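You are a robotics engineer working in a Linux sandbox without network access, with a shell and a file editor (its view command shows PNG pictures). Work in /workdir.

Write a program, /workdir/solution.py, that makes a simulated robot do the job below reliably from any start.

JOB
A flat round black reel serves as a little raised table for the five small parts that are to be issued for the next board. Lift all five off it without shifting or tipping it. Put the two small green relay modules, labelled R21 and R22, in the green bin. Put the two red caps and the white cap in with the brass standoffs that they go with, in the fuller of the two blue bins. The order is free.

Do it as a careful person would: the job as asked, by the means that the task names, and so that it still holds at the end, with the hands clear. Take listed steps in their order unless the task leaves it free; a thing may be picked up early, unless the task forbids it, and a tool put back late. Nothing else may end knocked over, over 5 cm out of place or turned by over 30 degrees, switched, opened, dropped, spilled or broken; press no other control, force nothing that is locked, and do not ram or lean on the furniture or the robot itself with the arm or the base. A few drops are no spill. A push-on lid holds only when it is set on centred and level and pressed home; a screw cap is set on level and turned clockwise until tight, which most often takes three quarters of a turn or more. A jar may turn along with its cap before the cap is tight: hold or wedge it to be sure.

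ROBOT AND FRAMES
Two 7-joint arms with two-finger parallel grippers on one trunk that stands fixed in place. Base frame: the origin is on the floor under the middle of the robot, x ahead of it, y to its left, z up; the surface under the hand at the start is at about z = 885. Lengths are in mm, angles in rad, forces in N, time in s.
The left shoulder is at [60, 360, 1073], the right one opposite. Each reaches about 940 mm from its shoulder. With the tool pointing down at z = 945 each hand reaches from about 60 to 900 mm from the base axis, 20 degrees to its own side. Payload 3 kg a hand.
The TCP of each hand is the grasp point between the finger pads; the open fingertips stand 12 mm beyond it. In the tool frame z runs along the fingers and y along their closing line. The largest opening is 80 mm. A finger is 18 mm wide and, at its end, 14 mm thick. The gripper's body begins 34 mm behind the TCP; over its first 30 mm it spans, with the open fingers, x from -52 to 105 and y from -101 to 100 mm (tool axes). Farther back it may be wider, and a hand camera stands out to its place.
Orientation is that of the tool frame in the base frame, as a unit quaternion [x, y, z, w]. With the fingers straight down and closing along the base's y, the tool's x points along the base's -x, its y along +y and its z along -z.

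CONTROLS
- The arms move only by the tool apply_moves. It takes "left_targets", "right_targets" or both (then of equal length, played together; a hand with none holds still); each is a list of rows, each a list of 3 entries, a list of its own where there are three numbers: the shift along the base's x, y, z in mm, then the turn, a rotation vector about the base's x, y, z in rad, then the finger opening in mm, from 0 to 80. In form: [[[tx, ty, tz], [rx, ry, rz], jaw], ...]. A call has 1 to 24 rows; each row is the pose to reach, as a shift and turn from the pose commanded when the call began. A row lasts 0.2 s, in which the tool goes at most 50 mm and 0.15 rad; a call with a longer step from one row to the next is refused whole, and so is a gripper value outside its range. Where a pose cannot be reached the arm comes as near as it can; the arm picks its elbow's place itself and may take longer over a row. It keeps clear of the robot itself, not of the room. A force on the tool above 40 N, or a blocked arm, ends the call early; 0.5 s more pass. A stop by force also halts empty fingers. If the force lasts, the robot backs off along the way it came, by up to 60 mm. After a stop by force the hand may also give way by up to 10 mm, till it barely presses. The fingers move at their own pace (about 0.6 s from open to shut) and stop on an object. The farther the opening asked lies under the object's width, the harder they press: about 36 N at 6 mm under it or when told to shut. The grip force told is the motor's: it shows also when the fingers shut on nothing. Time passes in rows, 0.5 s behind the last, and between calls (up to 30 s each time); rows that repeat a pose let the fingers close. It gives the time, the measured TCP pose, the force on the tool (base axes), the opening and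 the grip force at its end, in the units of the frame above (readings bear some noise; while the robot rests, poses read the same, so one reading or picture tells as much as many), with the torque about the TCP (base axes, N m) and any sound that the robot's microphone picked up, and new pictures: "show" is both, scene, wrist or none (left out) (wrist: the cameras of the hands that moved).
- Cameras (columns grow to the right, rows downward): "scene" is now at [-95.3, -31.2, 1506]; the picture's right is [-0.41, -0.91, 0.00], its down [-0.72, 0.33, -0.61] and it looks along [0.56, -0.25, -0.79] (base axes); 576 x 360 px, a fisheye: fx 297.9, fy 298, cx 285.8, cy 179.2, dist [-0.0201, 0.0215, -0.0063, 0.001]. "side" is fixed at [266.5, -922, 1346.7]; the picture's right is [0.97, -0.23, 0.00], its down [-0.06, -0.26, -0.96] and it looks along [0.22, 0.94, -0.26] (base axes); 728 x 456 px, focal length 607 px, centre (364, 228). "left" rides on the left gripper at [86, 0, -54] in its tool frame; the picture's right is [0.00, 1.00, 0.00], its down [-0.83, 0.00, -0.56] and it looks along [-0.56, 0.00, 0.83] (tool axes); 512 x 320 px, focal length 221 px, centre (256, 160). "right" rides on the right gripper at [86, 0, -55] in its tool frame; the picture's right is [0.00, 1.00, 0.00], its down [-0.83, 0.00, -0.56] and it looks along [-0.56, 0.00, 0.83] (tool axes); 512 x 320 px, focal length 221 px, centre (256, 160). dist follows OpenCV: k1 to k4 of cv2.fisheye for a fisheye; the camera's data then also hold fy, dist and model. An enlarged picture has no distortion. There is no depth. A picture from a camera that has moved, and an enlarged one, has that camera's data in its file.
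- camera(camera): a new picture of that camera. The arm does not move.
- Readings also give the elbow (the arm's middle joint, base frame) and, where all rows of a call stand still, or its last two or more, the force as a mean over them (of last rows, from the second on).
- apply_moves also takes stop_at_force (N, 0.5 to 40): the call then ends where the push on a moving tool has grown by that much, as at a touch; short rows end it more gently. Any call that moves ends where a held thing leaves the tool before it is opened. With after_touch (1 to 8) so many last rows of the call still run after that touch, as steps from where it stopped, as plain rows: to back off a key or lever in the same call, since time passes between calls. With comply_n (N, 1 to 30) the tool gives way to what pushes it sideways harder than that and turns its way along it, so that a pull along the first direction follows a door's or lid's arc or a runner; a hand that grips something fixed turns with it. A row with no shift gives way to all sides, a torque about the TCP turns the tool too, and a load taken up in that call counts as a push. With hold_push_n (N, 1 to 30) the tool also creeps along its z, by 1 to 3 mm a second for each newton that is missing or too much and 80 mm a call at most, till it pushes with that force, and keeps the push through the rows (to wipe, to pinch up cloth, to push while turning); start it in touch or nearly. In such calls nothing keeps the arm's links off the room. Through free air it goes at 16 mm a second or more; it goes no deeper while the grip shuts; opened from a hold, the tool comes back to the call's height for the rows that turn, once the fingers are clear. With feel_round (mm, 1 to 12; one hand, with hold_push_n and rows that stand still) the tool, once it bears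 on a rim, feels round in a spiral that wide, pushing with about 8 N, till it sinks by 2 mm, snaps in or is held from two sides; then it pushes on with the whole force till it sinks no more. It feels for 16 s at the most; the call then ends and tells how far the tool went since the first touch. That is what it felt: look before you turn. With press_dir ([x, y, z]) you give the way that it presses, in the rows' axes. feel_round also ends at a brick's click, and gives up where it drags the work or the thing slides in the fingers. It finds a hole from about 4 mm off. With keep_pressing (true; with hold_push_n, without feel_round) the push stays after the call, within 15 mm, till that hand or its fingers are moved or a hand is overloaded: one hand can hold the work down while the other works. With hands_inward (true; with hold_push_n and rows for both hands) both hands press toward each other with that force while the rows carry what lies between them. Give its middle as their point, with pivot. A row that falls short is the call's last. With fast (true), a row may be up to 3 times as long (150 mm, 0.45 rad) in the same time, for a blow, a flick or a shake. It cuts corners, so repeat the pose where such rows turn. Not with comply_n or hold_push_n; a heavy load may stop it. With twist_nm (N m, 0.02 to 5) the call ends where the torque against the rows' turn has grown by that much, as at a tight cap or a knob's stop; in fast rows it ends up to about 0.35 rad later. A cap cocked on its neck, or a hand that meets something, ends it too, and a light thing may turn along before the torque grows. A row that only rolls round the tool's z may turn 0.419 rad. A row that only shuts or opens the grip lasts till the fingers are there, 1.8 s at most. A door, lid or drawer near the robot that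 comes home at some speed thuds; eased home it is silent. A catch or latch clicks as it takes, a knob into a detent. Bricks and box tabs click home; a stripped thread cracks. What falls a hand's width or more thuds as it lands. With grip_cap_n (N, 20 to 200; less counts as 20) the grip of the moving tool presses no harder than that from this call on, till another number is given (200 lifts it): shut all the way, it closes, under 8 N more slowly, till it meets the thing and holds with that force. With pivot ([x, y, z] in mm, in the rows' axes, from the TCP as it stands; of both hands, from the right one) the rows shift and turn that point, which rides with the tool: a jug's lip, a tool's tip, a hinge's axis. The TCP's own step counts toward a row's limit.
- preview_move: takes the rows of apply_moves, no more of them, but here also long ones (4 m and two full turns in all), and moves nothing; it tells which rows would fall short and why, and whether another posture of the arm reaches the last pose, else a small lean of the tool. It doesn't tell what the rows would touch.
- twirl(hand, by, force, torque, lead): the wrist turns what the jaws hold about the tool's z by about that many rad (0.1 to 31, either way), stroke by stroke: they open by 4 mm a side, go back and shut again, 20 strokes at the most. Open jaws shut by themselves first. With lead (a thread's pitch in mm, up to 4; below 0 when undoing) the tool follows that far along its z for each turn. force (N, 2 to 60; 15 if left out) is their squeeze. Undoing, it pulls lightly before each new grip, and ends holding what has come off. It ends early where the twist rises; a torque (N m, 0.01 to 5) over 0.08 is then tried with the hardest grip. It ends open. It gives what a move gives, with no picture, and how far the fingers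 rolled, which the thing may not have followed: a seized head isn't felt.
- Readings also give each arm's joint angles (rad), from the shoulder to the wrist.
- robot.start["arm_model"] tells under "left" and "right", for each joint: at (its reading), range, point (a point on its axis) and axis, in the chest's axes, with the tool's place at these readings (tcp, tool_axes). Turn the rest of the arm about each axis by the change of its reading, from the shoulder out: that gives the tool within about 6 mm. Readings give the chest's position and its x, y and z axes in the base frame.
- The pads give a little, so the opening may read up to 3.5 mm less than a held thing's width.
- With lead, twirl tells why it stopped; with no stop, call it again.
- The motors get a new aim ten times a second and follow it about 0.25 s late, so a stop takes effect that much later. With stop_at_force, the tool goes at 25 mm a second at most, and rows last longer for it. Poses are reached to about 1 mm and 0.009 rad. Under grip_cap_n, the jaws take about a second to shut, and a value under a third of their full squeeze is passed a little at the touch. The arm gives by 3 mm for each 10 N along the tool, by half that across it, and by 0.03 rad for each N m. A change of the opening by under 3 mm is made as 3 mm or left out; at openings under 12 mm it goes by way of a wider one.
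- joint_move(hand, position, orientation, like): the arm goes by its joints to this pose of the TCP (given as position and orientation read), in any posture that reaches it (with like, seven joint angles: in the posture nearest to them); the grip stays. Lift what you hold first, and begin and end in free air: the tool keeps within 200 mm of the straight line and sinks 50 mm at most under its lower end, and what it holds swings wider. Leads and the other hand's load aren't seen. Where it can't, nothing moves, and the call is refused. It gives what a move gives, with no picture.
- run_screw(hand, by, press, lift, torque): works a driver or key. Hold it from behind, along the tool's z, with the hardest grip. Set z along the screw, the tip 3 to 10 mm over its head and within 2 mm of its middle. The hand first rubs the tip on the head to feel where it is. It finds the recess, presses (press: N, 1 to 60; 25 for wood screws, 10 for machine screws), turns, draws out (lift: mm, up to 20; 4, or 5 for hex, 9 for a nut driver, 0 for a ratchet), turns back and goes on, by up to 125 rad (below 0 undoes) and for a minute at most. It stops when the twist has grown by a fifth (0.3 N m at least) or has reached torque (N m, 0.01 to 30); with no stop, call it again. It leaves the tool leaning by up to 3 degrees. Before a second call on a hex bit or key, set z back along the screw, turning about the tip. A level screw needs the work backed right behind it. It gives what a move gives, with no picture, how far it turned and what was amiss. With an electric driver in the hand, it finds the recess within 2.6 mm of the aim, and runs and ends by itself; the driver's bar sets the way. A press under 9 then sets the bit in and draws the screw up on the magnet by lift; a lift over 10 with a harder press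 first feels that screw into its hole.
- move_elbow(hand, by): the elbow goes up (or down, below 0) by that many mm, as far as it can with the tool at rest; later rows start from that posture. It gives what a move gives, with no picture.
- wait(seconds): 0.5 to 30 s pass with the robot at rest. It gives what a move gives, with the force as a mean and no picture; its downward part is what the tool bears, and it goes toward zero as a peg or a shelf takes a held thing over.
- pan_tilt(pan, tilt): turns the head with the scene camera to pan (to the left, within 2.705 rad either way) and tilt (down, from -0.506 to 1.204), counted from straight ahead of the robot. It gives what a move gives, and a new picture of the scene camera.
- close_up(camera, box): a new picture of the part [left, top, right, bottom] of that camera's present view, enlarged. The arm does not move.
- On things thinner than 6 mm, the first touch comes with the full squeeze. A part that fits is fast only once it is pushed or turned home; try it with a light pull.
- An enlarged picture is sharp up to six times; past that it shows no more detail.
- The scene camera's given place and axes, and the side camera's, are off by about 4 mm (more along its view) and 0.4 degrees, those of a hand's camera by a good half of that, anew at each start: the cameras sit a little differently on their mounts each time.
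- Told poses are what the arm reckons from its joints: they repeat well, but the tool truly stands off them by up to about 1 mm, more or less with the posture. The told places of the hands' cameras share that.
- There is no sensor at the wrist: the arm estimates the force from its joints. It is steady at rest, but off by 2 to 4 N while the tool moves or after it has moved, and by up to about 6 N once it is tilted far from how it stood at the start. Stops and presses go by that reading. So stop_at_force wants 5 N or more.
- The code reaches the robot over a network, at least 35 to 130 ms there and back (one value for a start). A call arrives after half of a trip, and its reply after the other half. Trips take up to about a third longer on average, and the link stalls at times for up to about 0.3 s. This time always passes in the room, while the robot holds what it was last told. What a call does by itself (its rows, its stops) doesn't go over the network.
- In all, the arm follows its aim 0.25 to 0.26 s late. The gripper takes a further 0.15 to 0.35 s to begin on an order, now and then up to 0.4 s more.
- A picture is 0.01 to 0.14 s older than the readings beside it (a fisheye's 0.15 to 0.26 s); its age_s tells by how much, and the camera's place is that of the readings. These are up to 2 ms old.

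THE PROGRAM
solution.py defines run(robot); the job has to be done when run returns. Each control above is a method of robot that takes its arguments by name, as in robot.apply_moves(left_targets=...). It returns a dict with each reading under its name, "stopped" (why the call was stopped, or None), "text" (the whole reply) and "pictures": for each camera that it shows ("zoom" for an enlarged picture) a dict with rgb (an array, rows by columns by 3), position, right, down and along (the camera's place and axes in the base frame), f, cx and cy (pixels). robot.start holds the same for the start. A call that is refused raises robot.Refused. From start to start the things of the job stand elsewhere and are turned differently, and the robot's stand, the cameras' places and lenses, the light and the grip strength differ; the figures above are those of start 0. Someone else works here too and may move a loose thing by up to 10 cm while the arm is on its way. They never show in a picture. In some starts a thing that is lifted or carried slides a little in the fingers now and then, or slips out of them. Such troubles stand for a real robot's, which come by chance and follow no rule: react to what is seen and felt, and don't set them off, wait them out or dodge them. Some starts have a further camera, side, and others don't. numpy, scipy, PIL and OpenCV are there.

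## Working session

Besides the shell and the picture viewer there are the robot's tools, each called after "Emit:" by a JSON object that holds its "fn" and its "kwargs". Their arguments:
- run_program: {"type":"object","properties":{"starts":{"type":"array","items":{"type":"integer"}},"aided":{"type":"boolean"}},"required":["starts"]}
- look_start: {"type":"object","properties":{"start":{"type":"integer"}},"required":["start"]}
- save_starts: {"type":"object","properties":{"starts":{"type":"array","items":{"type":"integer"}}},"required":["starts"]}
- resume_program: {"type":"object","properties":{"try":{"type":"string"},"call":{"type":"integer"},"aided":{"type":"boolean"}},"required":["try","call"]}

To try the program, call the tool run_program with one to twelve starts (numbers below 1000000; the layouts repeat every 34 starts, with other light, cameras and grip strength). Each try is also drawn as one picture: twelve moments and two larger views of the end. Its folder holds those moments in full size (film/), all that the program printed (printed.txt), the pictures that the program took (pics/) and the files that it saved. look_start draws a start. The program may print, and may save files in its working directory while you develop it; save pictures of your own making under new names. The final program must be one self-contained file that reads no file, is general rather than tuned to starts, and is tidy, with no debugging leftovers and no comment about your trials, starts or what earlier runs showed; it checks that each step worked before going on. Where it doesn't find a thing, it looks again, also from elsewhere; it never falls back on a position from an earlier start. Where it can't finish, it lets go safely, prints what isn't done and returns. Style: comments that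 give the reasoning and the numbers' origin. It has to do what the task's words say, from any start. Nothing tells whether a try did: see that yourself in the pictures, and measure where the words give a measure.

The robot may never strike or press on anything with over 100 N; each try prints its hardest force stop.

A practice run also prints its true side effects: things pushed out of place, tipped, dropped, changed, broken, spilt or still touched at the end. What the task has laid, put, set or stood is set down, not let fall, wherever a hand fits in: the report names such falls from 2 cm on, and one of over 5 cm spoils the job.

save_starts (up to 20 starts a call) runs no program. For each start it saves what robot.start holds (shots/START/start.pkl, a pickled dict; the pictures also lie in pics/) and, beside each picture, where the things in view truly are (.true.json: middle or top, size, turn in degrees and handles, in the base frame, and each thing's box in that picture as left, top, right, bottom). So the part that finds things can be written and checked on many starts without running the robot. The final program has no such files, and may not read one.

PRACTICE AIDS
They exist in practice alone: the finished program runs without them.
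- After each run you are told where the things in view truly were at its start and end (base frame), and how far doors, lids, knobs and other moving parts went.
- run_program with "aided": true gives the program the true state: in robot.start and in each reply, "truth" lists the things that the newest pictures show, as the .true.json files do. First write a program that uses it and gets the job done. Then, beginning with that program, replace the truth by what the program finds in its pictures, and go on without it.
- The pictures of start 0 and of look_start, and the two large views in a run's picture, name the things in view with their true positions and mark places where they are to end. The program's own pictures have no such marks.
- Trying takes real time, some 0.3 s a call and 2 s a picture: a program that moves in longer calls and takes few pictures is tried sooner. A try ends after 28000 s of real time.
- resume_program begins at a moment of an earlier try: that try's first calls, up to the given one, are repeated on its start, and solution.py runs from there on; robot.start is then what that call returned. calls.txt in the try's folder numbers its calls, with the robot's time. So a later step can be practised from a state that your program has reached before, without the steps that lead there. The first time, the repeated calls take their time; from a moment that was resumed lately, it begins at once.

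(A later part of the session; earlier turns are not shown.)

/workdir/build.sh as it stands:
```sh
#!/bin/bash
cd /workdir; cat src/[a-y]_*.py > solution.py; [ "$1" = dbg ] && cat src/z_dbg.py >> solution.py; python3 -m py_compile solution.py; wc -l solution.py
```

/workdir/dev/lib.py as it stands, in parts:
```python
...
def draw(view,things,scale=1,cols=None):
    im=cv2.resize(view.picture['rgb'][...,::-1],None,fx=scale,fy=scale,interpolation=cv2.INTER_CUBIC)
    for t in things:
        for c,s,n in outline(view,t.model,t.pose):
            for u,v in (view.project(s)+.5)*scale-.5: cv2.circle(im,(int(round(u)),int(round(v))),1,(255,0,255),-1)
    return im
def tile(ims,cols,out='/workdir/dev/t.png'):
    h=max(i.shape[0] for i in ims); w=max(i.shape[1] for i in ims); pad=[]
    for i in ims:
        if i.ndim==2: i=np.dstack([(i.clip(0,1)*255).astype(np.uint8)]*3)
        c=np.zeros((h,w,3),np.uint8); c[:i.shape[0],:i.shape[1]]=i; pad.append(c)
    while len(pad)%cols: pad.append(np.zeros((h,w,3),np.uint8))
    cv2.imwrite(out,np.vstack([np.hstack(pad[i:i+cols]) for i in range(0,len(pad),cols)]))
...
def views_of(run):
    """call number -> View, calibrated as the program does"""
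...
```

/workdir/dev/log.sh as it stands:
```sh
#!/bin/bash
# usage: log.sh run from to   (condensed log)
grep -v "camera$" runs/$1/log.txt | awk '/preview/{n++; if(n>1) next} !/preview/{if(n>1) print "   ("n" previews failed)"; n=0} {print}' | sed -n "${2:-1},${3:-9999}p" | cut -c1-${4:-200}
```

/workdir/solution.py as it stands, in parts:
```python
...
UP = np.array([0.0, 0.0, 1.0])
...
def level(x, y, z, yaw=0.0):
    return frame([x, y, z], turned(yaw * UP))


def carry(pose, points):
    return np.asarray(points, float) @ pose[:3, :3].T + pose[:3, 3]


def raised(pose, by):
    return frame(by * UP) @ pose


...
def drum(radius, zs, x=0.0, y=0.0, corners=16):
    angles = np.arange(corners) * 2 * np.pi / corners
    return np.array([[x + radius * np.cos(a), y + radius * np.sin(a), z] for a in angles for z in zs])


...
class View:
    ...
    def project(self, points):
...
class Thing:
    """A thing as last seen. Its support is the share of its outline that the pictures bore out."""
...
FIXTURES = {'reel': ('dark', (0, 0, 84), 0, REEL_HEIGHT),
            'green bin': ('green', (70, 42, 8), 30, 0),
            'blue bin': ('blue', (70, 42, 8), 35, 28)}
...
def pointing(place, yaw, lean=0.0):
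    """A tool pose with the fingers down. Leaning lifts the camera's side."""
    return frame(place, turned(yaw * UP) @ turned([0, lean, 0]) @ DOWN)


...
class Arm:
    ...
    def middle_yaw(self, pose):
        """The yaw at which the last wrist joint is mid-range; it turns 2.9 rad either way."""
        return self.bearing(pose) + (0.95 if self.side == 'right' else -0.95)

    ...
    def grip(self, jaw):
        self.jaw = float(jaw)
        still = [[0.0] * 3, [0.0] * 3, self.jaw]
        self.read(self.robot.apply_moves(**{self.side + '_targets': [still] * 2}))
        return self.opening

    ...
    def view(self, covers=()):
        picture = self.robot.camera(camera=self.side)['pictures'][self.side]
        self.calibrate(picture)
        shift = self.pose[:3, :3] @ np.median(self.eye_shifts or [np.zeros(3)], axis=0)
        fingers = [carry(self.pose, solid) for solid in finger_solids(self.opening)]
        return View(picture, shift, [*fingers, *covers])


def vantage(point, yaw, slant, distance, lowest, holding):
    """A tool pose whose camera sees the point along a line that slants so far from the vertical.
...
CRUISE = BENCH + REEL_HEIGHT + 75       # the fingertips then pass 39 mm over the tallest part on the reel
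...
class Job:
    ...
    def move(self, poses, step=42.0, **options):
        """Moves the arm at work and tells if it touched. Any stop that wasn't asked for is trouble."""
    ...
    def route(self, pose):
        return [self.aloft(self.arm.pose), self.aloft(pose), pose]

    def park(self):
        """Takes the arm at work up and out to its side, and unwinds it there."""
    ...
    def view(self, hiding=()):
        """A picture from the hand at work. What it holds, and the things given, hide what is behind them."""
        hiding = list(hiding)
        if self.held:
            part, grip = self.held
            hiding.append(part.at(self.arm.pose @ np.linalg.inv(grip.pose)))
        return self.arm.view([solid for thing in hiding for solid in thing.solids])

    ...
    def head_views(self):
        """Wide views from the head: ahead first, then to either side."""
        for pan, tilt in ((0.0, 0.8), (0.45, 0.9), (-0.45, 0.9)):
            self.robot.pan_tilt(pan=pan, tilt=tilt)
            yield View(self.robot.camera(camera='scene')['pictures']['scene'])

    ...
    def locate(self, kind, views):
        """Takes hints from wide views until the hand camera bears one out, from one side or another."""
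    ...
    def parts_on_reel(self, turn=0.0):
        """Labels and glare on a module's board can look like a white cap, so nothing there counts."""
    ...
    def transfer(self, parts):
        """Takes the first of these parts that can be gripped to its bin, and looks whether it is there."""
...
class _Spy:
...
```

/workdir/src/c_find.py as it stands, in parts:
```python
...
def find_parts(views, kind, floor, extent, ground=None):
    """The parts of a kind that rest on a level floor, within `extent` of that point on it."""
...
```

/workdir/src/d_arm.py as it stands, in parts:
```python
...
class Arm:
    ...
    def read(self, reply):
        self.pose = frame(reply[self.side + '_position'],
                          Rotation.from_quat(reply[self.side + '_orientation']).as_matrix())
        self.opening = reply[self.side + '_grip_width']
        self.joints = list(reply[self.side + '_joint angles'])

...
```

```bash
cd /workdir && dev/log.sh 017_start22 22 100 190; echo; grep -n "camera" runs/017_start22/log.txt | awk -F'[#: ]' '{printf "%s ",$3}'
```

```text
#27 54s r [459, -17, 1041] w=26.7 
#28 56s r [459, -16, 1013] w=26.7 
    fit [] -> <module [455.5, -2.2, 976.2] y-90 t0 s0.83> 
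#30 58s r [459, -17, 981] w=26.7 
    fit [] -> <module [455.6, -1.9, 976.2] y-90 t0 s0.65> 
#32 60s r [459, -17, 981] w=14.6  ('mod', 454, -3, 977, -90, 0)
#33 61s r [458, -16, 1001] w=14.6  ('mod', 454, -2, 997, -91, 0)
    spots [module] -> [[7.46 right [496.0, 184.0, 905.0]] [7.36 right [472.0, 171.0, 905.0]]] 
#35 66s r [496, 184, 985] w=14.6  ('mod', 485, 175, 979, 24, 5)
#36 67s r [497, 184, 959] w=14.6  ('mod', 486, 174, 953, 25, 4)
#37 camera ('pot', 420, -50, 918, -90, 0)
    fit [] -> <green bin [469.3, 211.2, 885.0] y114 t0 s0.72> 
#38 68s r [497, 185, 956] w=14.6  ('mod', 486, 175, 949, 24, 5)
#39 72s r [497, 184, 907] w=14.6  ('mod', 486, 175, 902, 24, 3)
#40 73s r [497, 184, 907] w=21.4  ('mod', 486, 175, 900, 24, 0)
#41 75s r [497, 184, 919] w=21.4 
#42 76s r [497, 184, 960] w=21.4 
#44 78s r [405, 182, 1040] w=80.0 
#46 80s r [455, 205, 1044] w=80.0 
    fit [] -> <green bin [469.4, 210.9, 885.0] y114 t0 s0.77> 
    find_parts [module green] -> [<module [486.4, 176.0, 899.8] y24 t0 s0.83>] 
#49 84s r [353, -42, 1074] w=80.0 
#51 86s r [407, -49, 1093] w=80.0 
    fit [] -> <reel [420.5, -49.4, 964.3] y-2 t0 s0.85> 
    find_parts [module] -> [<module [455.8, -96.3, 976.2] y-90 t0 s0.78>] 
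    find_parts [red cap] -> [<red cap [375.5, 10.9, 973.3] y-1 t0 s1.00> <red cap [375.7, -109.6, 973.3] y1 t0 s1.00>] 
    find_parts [white cap] -> [<white cap [349.7, -49.5, 973.3] y1 t0 s0.87>] 
    plan [] -> <grip w15.2 [14.0, 3.1, 16.6] c0.0 y180> (21.7s)
#54 103s r [459, -110, 1041] w=26.7 
#55 105s r [459, -110, 1012] w=26.7 
    fit [] -> <module [455.5, -95.9, 976.2] y-90 t0 s0.83> 
#57 108s r [459, -110, 981] w=26.7 
    fit [] -> <module [455.7, -95.9, 976.2] y-90 t0 s0.80> 
#59 109s r [459, -110, 981] w=14.6  ('mod', 454, -97, 977, -90, 0)
#60 110s r [459, -110, 1001] w=14.6  ('mod', 454, -97, 997, -91, 0)
    spots [module] -> [[6.50 right [448.0, 225.0, 905.0]] [6.50 right [472.0, 239.0, 905.0]]] 
#62 114s r [452, 77, 1063] w=0.0 stopped in row 9 (right hand): the held thing left the tool; the commanded pose is now the measured one ('mod', 326, 152, 897, 102, 140) ('red', 375, -110, 9
!!! Trying again: the module slipped out of the fingers.
#64 116s r [461, 6, 1074] w=80.0  ('mod', 325, 152, 893, 100, 161)
#66 118s r [428, -38, 1093] w=80.0 
    fit [] -> <reel [419.9, -49.9, 964.3] y-2 t0 s1.00> 
    find_parts [module] -> [] 
    find_parts [red cap] -> [<red cap [374.8, 7.8, 973.3] y2 t0 s0.90> <red cap [375.3, -109.5, 973.3] y15 t0 s0.88>] 
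    find_parts [white cap] -> [<white cap [351.2, -47.8, 975.2] y-3 t20 s0.81>] 
#69 126s r [412, 251, 1040] w=80.0 
#71 128s r [458, 220, 1043] w=80.0 
    fit [] -> <green bin [469.0, 211.2, 885.0] y115 t0 s0.75> 
    find_parts [module green] -> [<module [486.4, 175.4, 899.8] y24 t0 s0.84>] 
#74 134s r [424, 157, 1040] w=80.0 
#76 136s r [460, 200, 1043] w=80.0 
    fit [] -> <green bin [469.7, 210.9, 885.0] y114 t0 s0.81> 
    find_parts [module green] -> [<module [486.8, 176.3, 899.8] y24 t0 s0.75>] 
#79 142s r [386, -323, 1171] w=80.0 
#80 145s r [340, -649, 1250] w=80.0 
#81 151s r [340, -648, 1250] w=80.0 JOINT [-0.058, -0.59, -0.532, 2.087, -0.29, 1.578, -0.517] 
#83 156s r [366, -83, 1096] w=80.0 
#84 158s r [371, -2, 1073] w=80.0 
#86 160s r [410, -40, 1093] w=80.0 
    fit [] -> <reel [420.4, -49.8, 964.3] y-0 t0 s0.99> 
    find_parts [module] -> [] 
    find_parts [red cap] -> [<red cap [375.6, -109.6, 973.3] y10 t0 s1.00> <red cap [375.6, 8.0, 973.3] y-7 t0 s0.98>] 
    find_parts [white cap] -> [<white cap [351.1, -47.8, 973.3] y-2 t0 s0.91>] 
#89 164s r [387, 139, 1040] w=80.0 
#91 166s r [443, 86, 1040] w=80.0 
    find_parts [module bench] -> [<module [326.0, 152.2, 892.4] y101 t164 s0.99>] 
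    strays_near [] -> [<module [326.0, 152.2, 892.4] y101 t164 s0.99>] 
    plan [] -> <grip w52.0 [0.0, 0.0, -3.0] c0.0 y0> (16.1s)
#94 180s r [332, 155, 966] w=63.9 
#95 182s r [332, 155, 939] w=63.9 
    fit [] -> <module [325.4, 151.6, 892.4] y100 t164 s0.90> 
#97 184s r [329, 152, 907] w=63.9 
    fit [] -> <module [325.3, 151.3, 892.4] y99 t164 s0.82> 
#99 186s r [329, 152, 907] w=49.9  ('mod', 325, 152, 893, 100, 162)
#100 188s r [330, 153, 927] w=49.9  ('mod', 326, 153, 913, 100, 162)
    spots [module] -> [[6.50 right [461.0, 230.0, 915.0]] [3.02 right [466.0, 219.0, 921.0]]] 
#102 193s r [453, 226, 1062] w=49.3  ('mod', 451, 226, 1046, -160, 171)
#103 195s r [461, 230, 970] w=49.3  ('mod', 459, 229, 954, -154, 172)
    fit [] -> <green bin [469.2, 212.1, 885.0] y115 t0 s0.57> 
#105 196s r [461, 231, 964] w=49.3  ('mod', 459, 231, 948, -154, 172)

3 6 8 11 13 16 20 23 25 29 31 37 45 47 50 52 56 58 65 67 70 72 75 77 85 87 90 92 96 98 104 112 114 117 119 123 125 130 138 141 143 147 149 154 162 165 167 171 173 178 186 189 191 195 197 201 203 206 208 211 213 216 218 221 223 226 228 231 233 236 238 241 243 246 248 251 253 256 258 261 263 266 268 
```

```bash
cd /workdir && grep -B6 -A14 "slipped" runs/017_start6/log.txt | grep -v "camera$" | cut -c1-220; echo ...; grep -B9 -A12 "not where" runs/017_start6/log.txt | grep -v "camera$"| cut -c1-200; echo; grep "stopped in" runs/017_start*/log.txt | sed 's/stopped in row.*now l/STOP/' | cut -c1-160
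```

```text
    fit [] -> <module [455.7, -147.0, 976.1] y-90 t0 s0.87> 
#30 57s r [458, -160, 981] w=27.6 
    fit [] -> <module [455.4, -146.2, 976.1] y-89 t0 s0.80> 
#32 58s r [458, -160, 980] w=14.3  ('mod', 454, -147, 977, -90, 0)
#33 60s r [459, -161, 1001] w=0.0 stopped in row 4 (right hand): the held thing left the tool; the commanded pose is now the measured one ('mod', 454, -152, 977, -90, 0)
!!! Trying again: the module slipped out of the fingers.
#35 62s r [421, -31, 1074] w=79.8 
#37 64s r [421, -86, 1092] w=79.8 
    fit [] -> <reel [420.9, -101.1, 964.2] y1 t0 s0.81> 
    find_parts [module] -> [<module [455.6, -152.8, 976.1] y-90 t0 s0.72> <module [456.2, -54.3, 976.1] y-89 t0 s0.65>] 
    find_parts [red cap] -> [<red cap [375.6, -41.4, 973.2] y-7 t0 s1.00> <red cap [375.5, -161.2, 973.2] y2 t0 s0.90>] 
    find_parts [white cap] -> [<white cap [350.1, -101.2, 973.2] y-2 t0 s0.75> <white cap [438.9, -81.9, 970.7] y175 t117 s0.83>] 
    plan [] -> <grip w15.2 [14.0, 3.1, 16.6] c0.0 y180> (16.6s)
#40 79s r [458, -167, 1041] w=26.8 
#41 81s r [459, -167, 1013] w=26.8 
    fit [] -> <module [455.1, -151.4, 976.1] y-90 t0 s0.83> 
#43 83s r [458, -166, 981] w=26.8 
...
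    find_parts [white cap] -> [<white cap [447.7, -135.2, 973.2] y-3 t0 s0.40>] 
    plan [] -> <grip w18.0 [0.0, -0.0, 15.5] c0.0 y-162> (6.8s)
#178 296s r [447, -135, 1040] w=30.2 
#179 298s r [447, -135, 1012] w=30.2 
    fit [] -> <white cap [446.9, -135.2, 973.2] y-6 t0 s0.38> 
#181 301s r [447, -135, 979] w=30.2 
    fit [] -> <white cap [446.8, -136.7, 973.2] y5 t0 s0.34> 
!!! Trying again: the white cap is not where it was.
#183 302s r [447, -135, 1025] w=30.2 
#185 305s r [355, -82, 1074] w=80.1 
#187 307s r [407, -96, 1093] w=80.1 
    fit [] -> <reel [421.0, -99.8, 964.2] y0 t0 s0.94> 
    find_parts [module] -> [] 
    find_parts [red cap] -> [] 
    find_parts [white cap] -> [] 
#190 315s r [351, -560, 1225] w=80.1 
#191 317s r [340, -648, 1249] w=80.1 
!!! Done: all five parts were seen in their bins.

runs/017_start11/log.txt:#41 71s l [287, 49, 910] w=14.1 STOP ('mod', 283, 64, 902, -92, 4)
runs/017_start11/log.txt:#96 165s r [826, -79, 947] w=16.7 stopped in row 11 (right hand): the force on the tool changed by as much as was asked; the commanded 
runs/017_start11/log.txt:#120 203s r [789, -139, 951] w=16.7 stopped in row 14 (right hand): the force on the tool changed by as much as was asked; the commande
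runs/017_start11/log.txt:#145 242s r [802, -78, 948] w=16.7 stopped in row 11 (right hand): the force on the tool changed by as much as was asked; the commanded
runs/017_start22/log.txt:#62 114s r [452, 77, 1063] w=0.0 stopped in row 9 (right hand): the held thing left the tool; the commanded pose is now the measured on
runs/017_start29/log.txt:#122 223s r [852, -39, 949] w=16.8 stopped in row 14 (right hand): the force on the tool changed by as much as was asked; the commanded
runs/017_start6/log.txt:#33 60s r [459, -161, 1001] w=0.0 stopped in row 4 (right hand): the held thing left the tool; the commanded pose is now the measured on
runs/017_start6/log.txt:#115 202s r [902, -140, 953] w=16.6 stopped in row 14 (right hand): the force on the tool changed by as much as was asked; the commanded
runs/017_start6/log.txt:#140 239s r [914, -128, 958] w=16.6 stopped in row 14 (right hand): the force on the tool changed by as much as was asked; the commanded
```

```bash
cd /workdir && cat dev/v4.py; grep -h "find_parts \[white cap\]" runs/01[67]_*/log.txt | cut -c28-150 | awk '{n=gsub(/</,"<"); if(n!=1 || $0 !~ /t0 s(0.[6-9]|1)/) print}' | sort | uniq | head -40; cat > dev/h3.py <<'E'
exec(open('/workdir/dev/lib.py').read())
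V=views_of('017_start6'); W=views_of('017_start22')
ims=[]
for VV,ns,reel in ((V,(36,38),[420.9,-101.1,964.2]),(V,[n for n in V if 168<n<178][-2:],[420.9,-101.1,964.2]),(W,(112,114),None)):
    vs=[VV[n] for n in ns]
    P=find_parts(vs,'white cap',np.array(reel),89) if reel else []
    for v in vs: ims.append(draw(v,P,3)[0:700,350:1200])
tile(ims,2)
E
python3 dev/h3.py
```

```text
exec(open('/workdir/dev/lib.py').read())
import os
RUNS='013_start0 014_start14 014_start19 014_start7 014_start11 014_start21 015_start22 015_start21 015_start7 015_start16'.split()+sys.argv[1:]
def capviews(run):
    f=f'/workdir/dev/cv_{run}.pkl'
    if os.path.exists(f): return pickle.load(open(f,'rb'))
    V=views_of(run); out=[]; cnt={}
    for k,v in V.items():
        if not hasattr(v,'tool') or not v.truth: continue
        T={t['name']:t.get('centre',t.get('top')) for t in v.truth}
        for name,z,g in (('component reel',965,None),('main standoff bin',928,'blue')):
            if name not in T: continue
            c=np.array([*T[name][:2],z],float); u=v.project(c[None])[0]
            if np.abs(u-[256,160]).max()>75 or not 170<np.linalg.norm(v.eye-c)<290 or np.ptp(v.project(np.vstack(v.covers))[:,0])<200: continue
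            cnt[name]=cnt.get(name,0)+1
            if cnt[name]<=6: out.append((k,(v.picture,v.eye-np.array(v.picture['position']),v.covers),v.truth,c,g))
    pickle.dump(out,open(f,'wb')); return out
tp={};fp={};bad=[]
for run in RUNS:
    for k,va,truth,c,g in capviews(run):
        v=View(*va)
        for kind in ('red cap','white cap'):
            true=[np.array(t['centre']) for t in truth if NAMES.get(t['name'])==kind and np.linalg.norm(np.array(t['centre'])-c)<90 and abs(t['centre'][2]-c[2]-5)<20]
            R=[(m,p) for m,p in find_caps([v],kind,c,85,g) if (np.linalg.norm(p.place[:2]-c[:2])<85 if g is None else abs(p.middle[0]-c[0])<46 and abs(p.middle[1]-c[1])<75)]
            for t in true:
                m=max([m for m,p in R if np.linalg.norm((p.middle-t)[:2])<9],default=-9); tp.setdefault((g,kind),[]).append(m)
                if m<.55: bad.append((.5+(.55-m)/10,f'T {m:.2f} {run[4:]} {k}',v,t,[]))
            m,p=max([(m,p) for m,p in R if all(np.linalg.norm((p.middle-t)[:2])>14 for t in true)],default=(-9,None),key=lambda x:x[0]); fp.setdefault((g,kind),[]).append(m)
            if m>.45: bad.append((m,f'F {m:.2f} {run[4:]} {k}',v,p.middle,[p]))
for k in fp: print(k,'true low',np.sort(tp.get(k,[]))[:8],len(tp.get(k,[])),'phantom high',np.sort(fp[k])[::-1][:6])
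ims=[]
bad=sorted([b for b in bad if b[1][0]=='F'],key=lambda b:-b[0])[:12]+[b for b in bad if b[1][0]=='T'][:12]
for _,txt,v,c,F in bad:
    u,w=v.project(c[None])[0].astype(int); im=draw(v,F,3)[max(w-30,0)*3:(w+30)*3,(u-35)*3:(u+35)*3].copy(); cv2.putText(im,txt,(2,14),0,.45,(0,255,255),1); ims.append(im)
if ims: tile(ims,6)
-> [<white cap [247.9, -99.7, 974.8] y1 t0 s0.75> <white cap [293.1, -135.1, 974.8] y-2 t0 s0.54> <white cap [343.0, -134.6
-> [<white cap [248.2, -99.3, 974.8] y1 t0 s0.81> <white cap [292.8, -134.8, 974.8] y8 t0 s0.52> <white cap [343.1, -134.7,
-> [<white cap [248.3, -99.0, 974.8] y3 t0 s0.85> <white cap [343.0, -134.5, 974.8] y-4 t0 s0.49> <white cap [293.4, -134.4
-> [<white cap [248.5, -99.0, 974.8] y4 t0 s0.75> <white cap [293.1, -134.7, 974.8] y-2 t0 s0.52> <white cap [343.5, -134.4
-> [<white cap [248.6, -49.9, 975.1] y-2 t29 s0.85>] 
-> [<white cap [250.1, -51.2, 974.7] y2 t22 s0.82> <white cap [343.6, -90.1, 978.2] y-91 t99 s0.52> <white cap [294.9, -92.
-> [<white cap [250.6, -50.1, 974.0] y8 t0 s0.94> <white cap [347.2, -85.3, 974.0] y1 t0 s0.44>] 
-> [<white cap [300.1, -50.4, 973.8] y-1 t0 s0.79> <white cap [395.8, -34.4, 971.7] y89 t99 s0.59>] 
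-> [<white cap [349.9, -100.2, 976.6] y6 t15 s0.86>] 
-> [<white cap [349.9, -49.7, 973.5] y-3 t0 s0.77> <white cap [445.0, -88.4, 970.1] y-5 t38 s0.53>] 
-> [<white cap [350.1, -101.2, 973.2] y-2 t0 s0.75> <white cap [438.9, -81.9, 970.7] y175 t117 s0.83>] 
-> [<white cap [350.1, -49.6, 974.5] y4 t14 s0.82>] 
-> [<white cap [350.2, -49.4, 974.9] y-3 t14 s0.84>] 
-> [<white cap [350.2, -49.5, 974.9] y-3 t12 s0.84>] 
-> [<white cap [350.3, -49.5, 975.0] y-4 t10 s0.88>] 
-> [<white cap [350.6, -100.8, 973.3] y-5 t0 s0.79> <white cap [439.9, -81.9, 969.2] y174 t72 s0.62>] 
-> [<white cap [351.2, -47.8, 975.2] y-3 t20 s0.81>] 
-> [<white cap [445.2, -91.5, 972.3] y-88 t103 s0.51>] 
-> [<white cap [447.7, -135.2, 973.2] y-3 t0 s0.40>] 
-> [] 
```

View /workdir/dev/t.png

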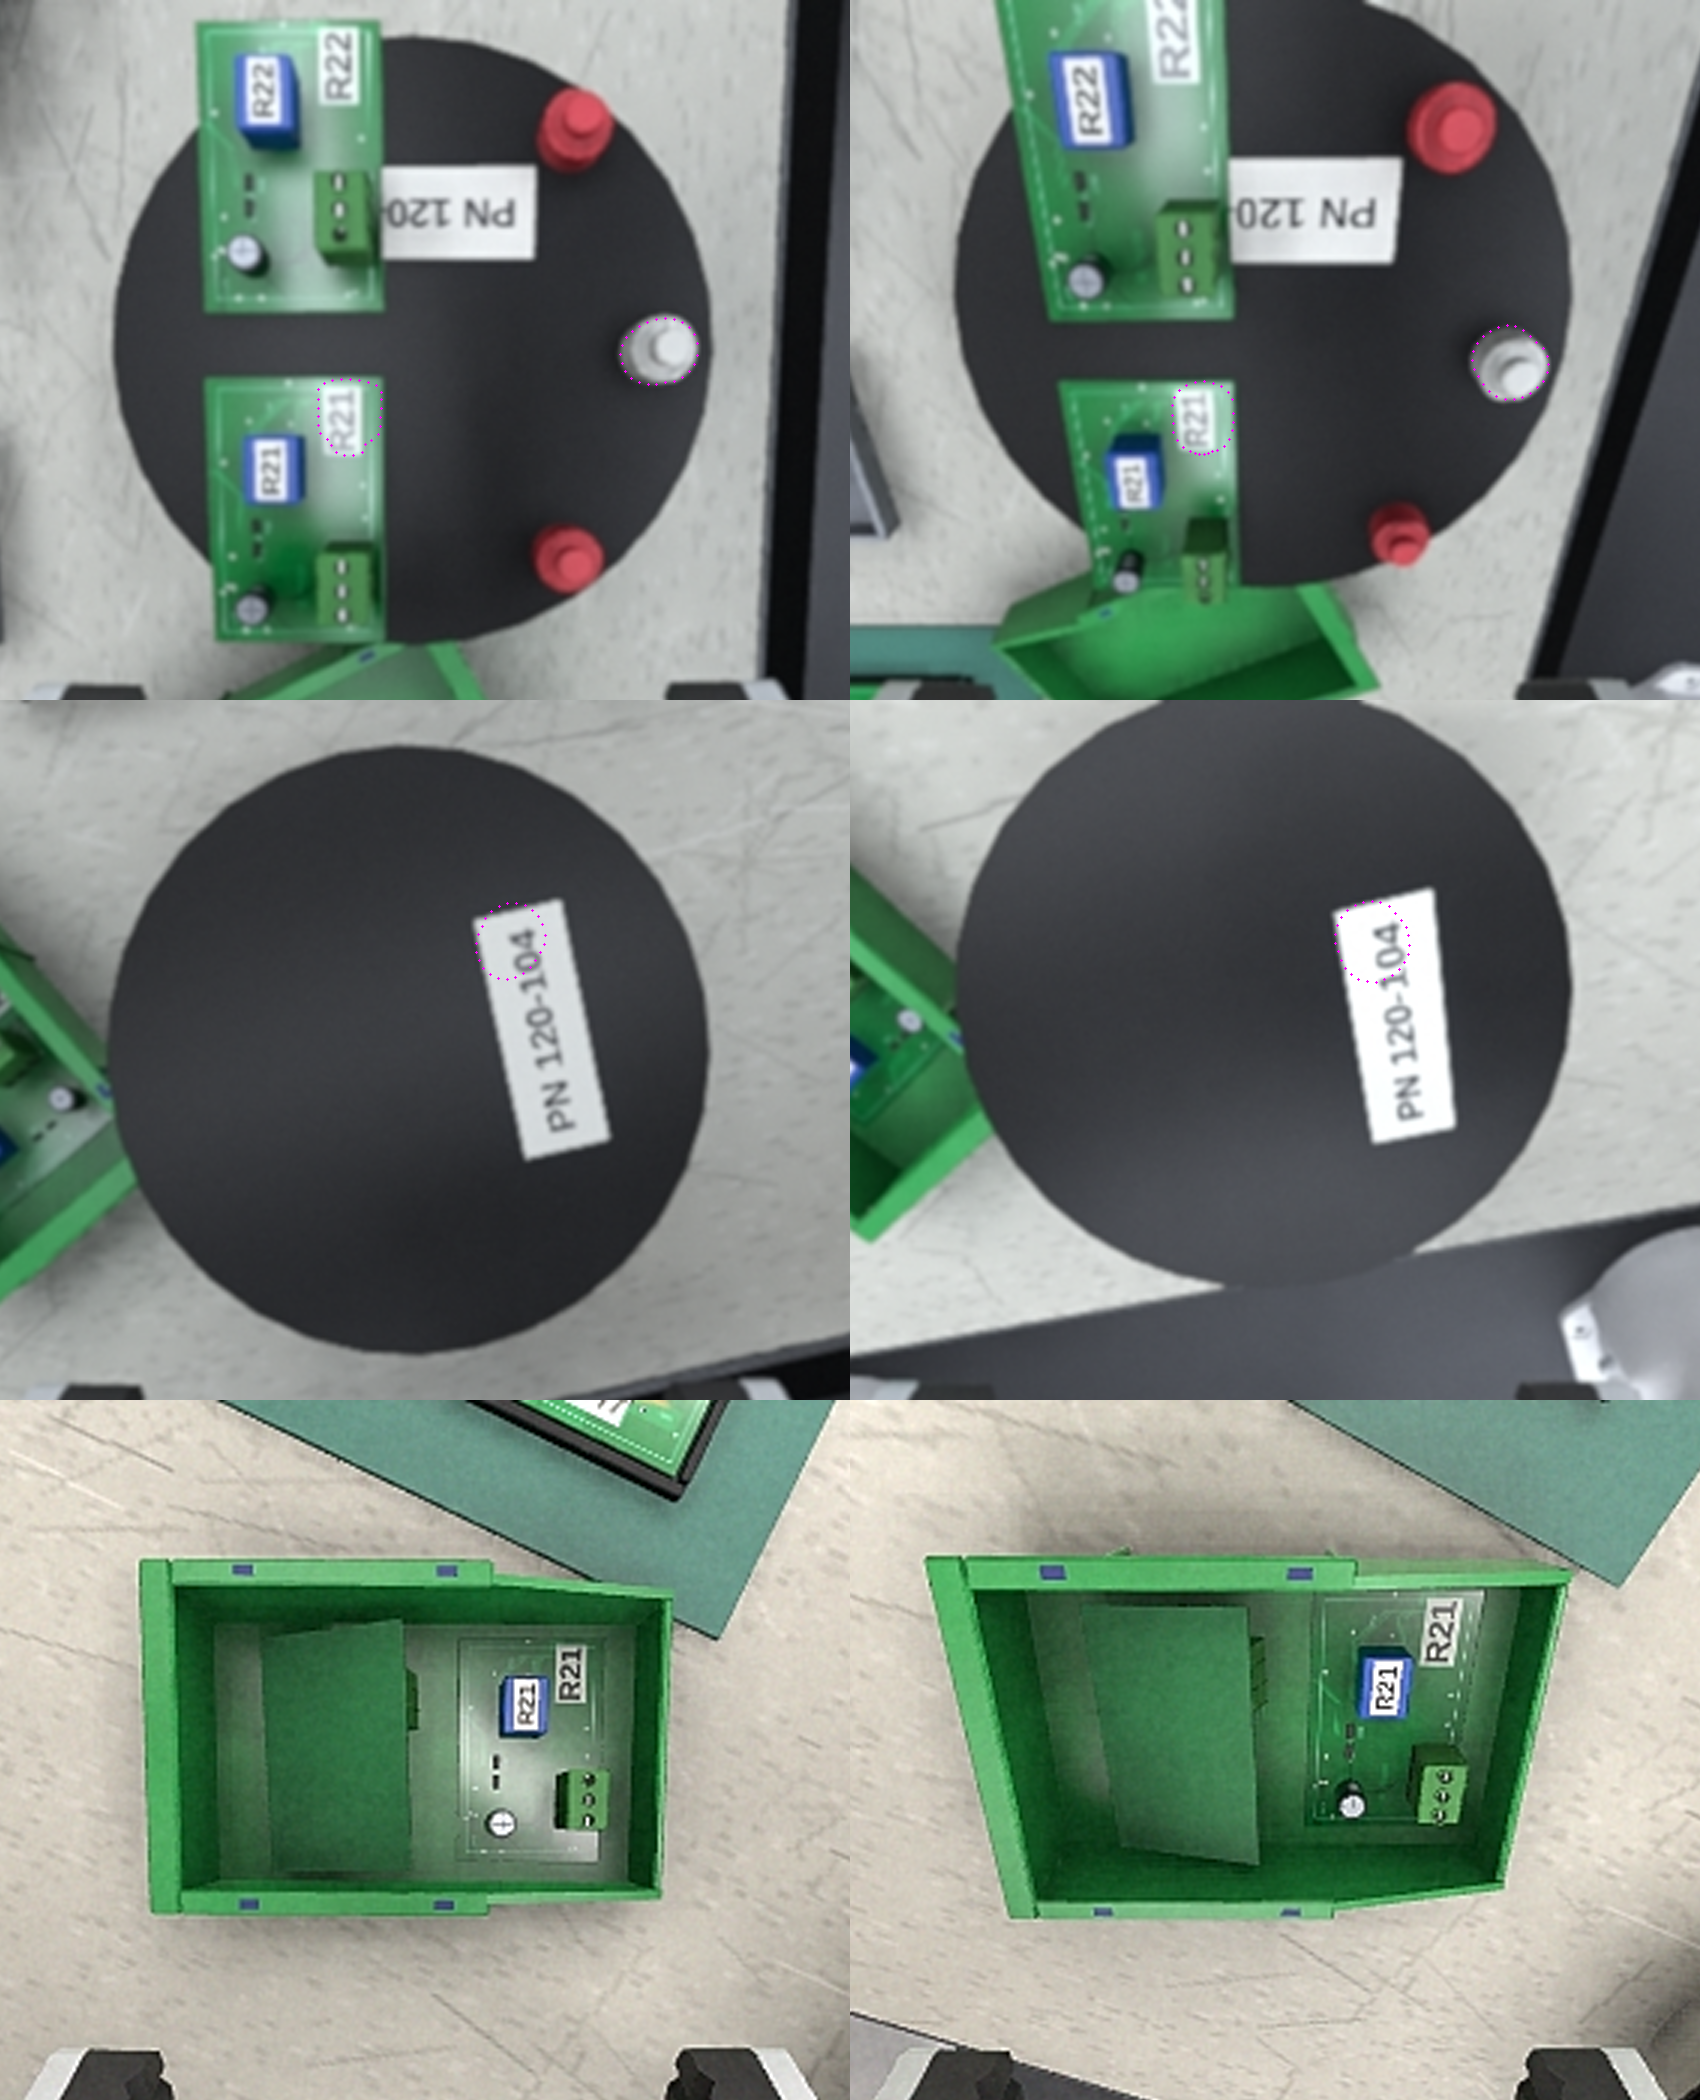

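```bash
cd /workdir && grep -B8 -A2 "not where" runs/017_start22/log.txt | grep -v "camera$"| cut -c1-150; cat > dev/collect2.py <<'E'

def run(robot):
    global _LOG
    _LOG=open('log.txt','w'); spy=_Spy(robot); job=Job(spy)
    rng=np.random.default_rng(int(robot.start['right_position'][0]*10))
    for job.arm in reversed(job.arms):
        job.park(); job.view()
    first=[next(job.head_views())]
    for kind in FIXTURES: job.locate(kind,first)
    for i in range(2): job.transfer(job.parts_on_reel())
    reel=job.fixtures['reel']; data=[]
    def white():
        t=[t for t in spy.truth if t['name']=='white dust cap'][0]
        return Thing('white cap',level(*t['centre'][:2],reel.place[2]))
    def shoot(turn):
        rec=[]
        for slants in ((0.1,-0.35),):
            poses=[vantage(reel.place,job.arm.middle_yaw(reel.pose)+turn,s,200,CRUISE,None) for s in slants]
            job.arm.jaw=80.
            for p in poses:
                job.move(job.route(p)); v=job.view()
                px=v.project(carry(reel.pose,drum(95,(0,20))))
                b=np.r_[np.maximum(px.min(0),0),np.minimum(px.max(0),v.size)]
                z=spy.close_up(camera=job.arm.side,box=[int(x) for x in b])['pictures']['zoom']
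                rec.append((v.picture,z,v.eye-np.array(v.picture['position']),v.covers))
        data.append((rec,reel.place,[t for t in spy.truth if 'cap' in t['name']]))
        _pk.dump(data,open('label.pkl','wb'))
    job.parts_on_reel(); shoot(0)
    for i,(dx,dy) in enumerate([(rng.uniform(-15,25),0),(rng.uniform(-15,25),6),(rng.uniform(-5,25),-12),(36,rng.uniform(-8,8)),(rng.uniform(-15,25),17)]):
        cap=white(); reds=[Thing('red cap',level(*t['centre'][:2],reel.place[2])) for t in spy.truth if t['name']=='red dust cap']
        tool=pointing(cap.place+15.5*UP,0.0)
        job.arm.jaw=30.
        job.move(job.route(raised(tool,25))); job.move([tool],8); job.arm.grip(0)
        goal=pointing(reel.place+[dx,-40+dy,16.3],0.0)
        job.move([raised(tool,25),raised(goal,25)],20); job.move([goal],6); job.arm.grip(26); job.move([raised(goal,30)],10)
        shoot(rng.uniform(-1.5,1.5))
E
./build.sh dbg; cat dev/collect2.py >> solution.py
```

```text
    plan [] -> <grip w18.0 [-0.3, 5.8, 7.2] c0.0 y101> (7.1s)
#193 330s r [445, -92, 1038] w=30.4 
#194 332s r [446, -91, 1010] w=30.4 
    fit [] -> <white cap [446.5, -92.8, 972.3] y-88 t103 s0.49> 
#196 334s r [447, -93, 979] w=30.4 
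    fit [] -> <white cap [447.9, -92.6, 972.3] y-53 t103 s0.42> 
!!! Trying again: the white cap is not where it was.
#198 335s r [447, -93, 1024] w=30.4 
#200 338s r [352, -50, 1074] w=80.0 
1212 solution.py
```

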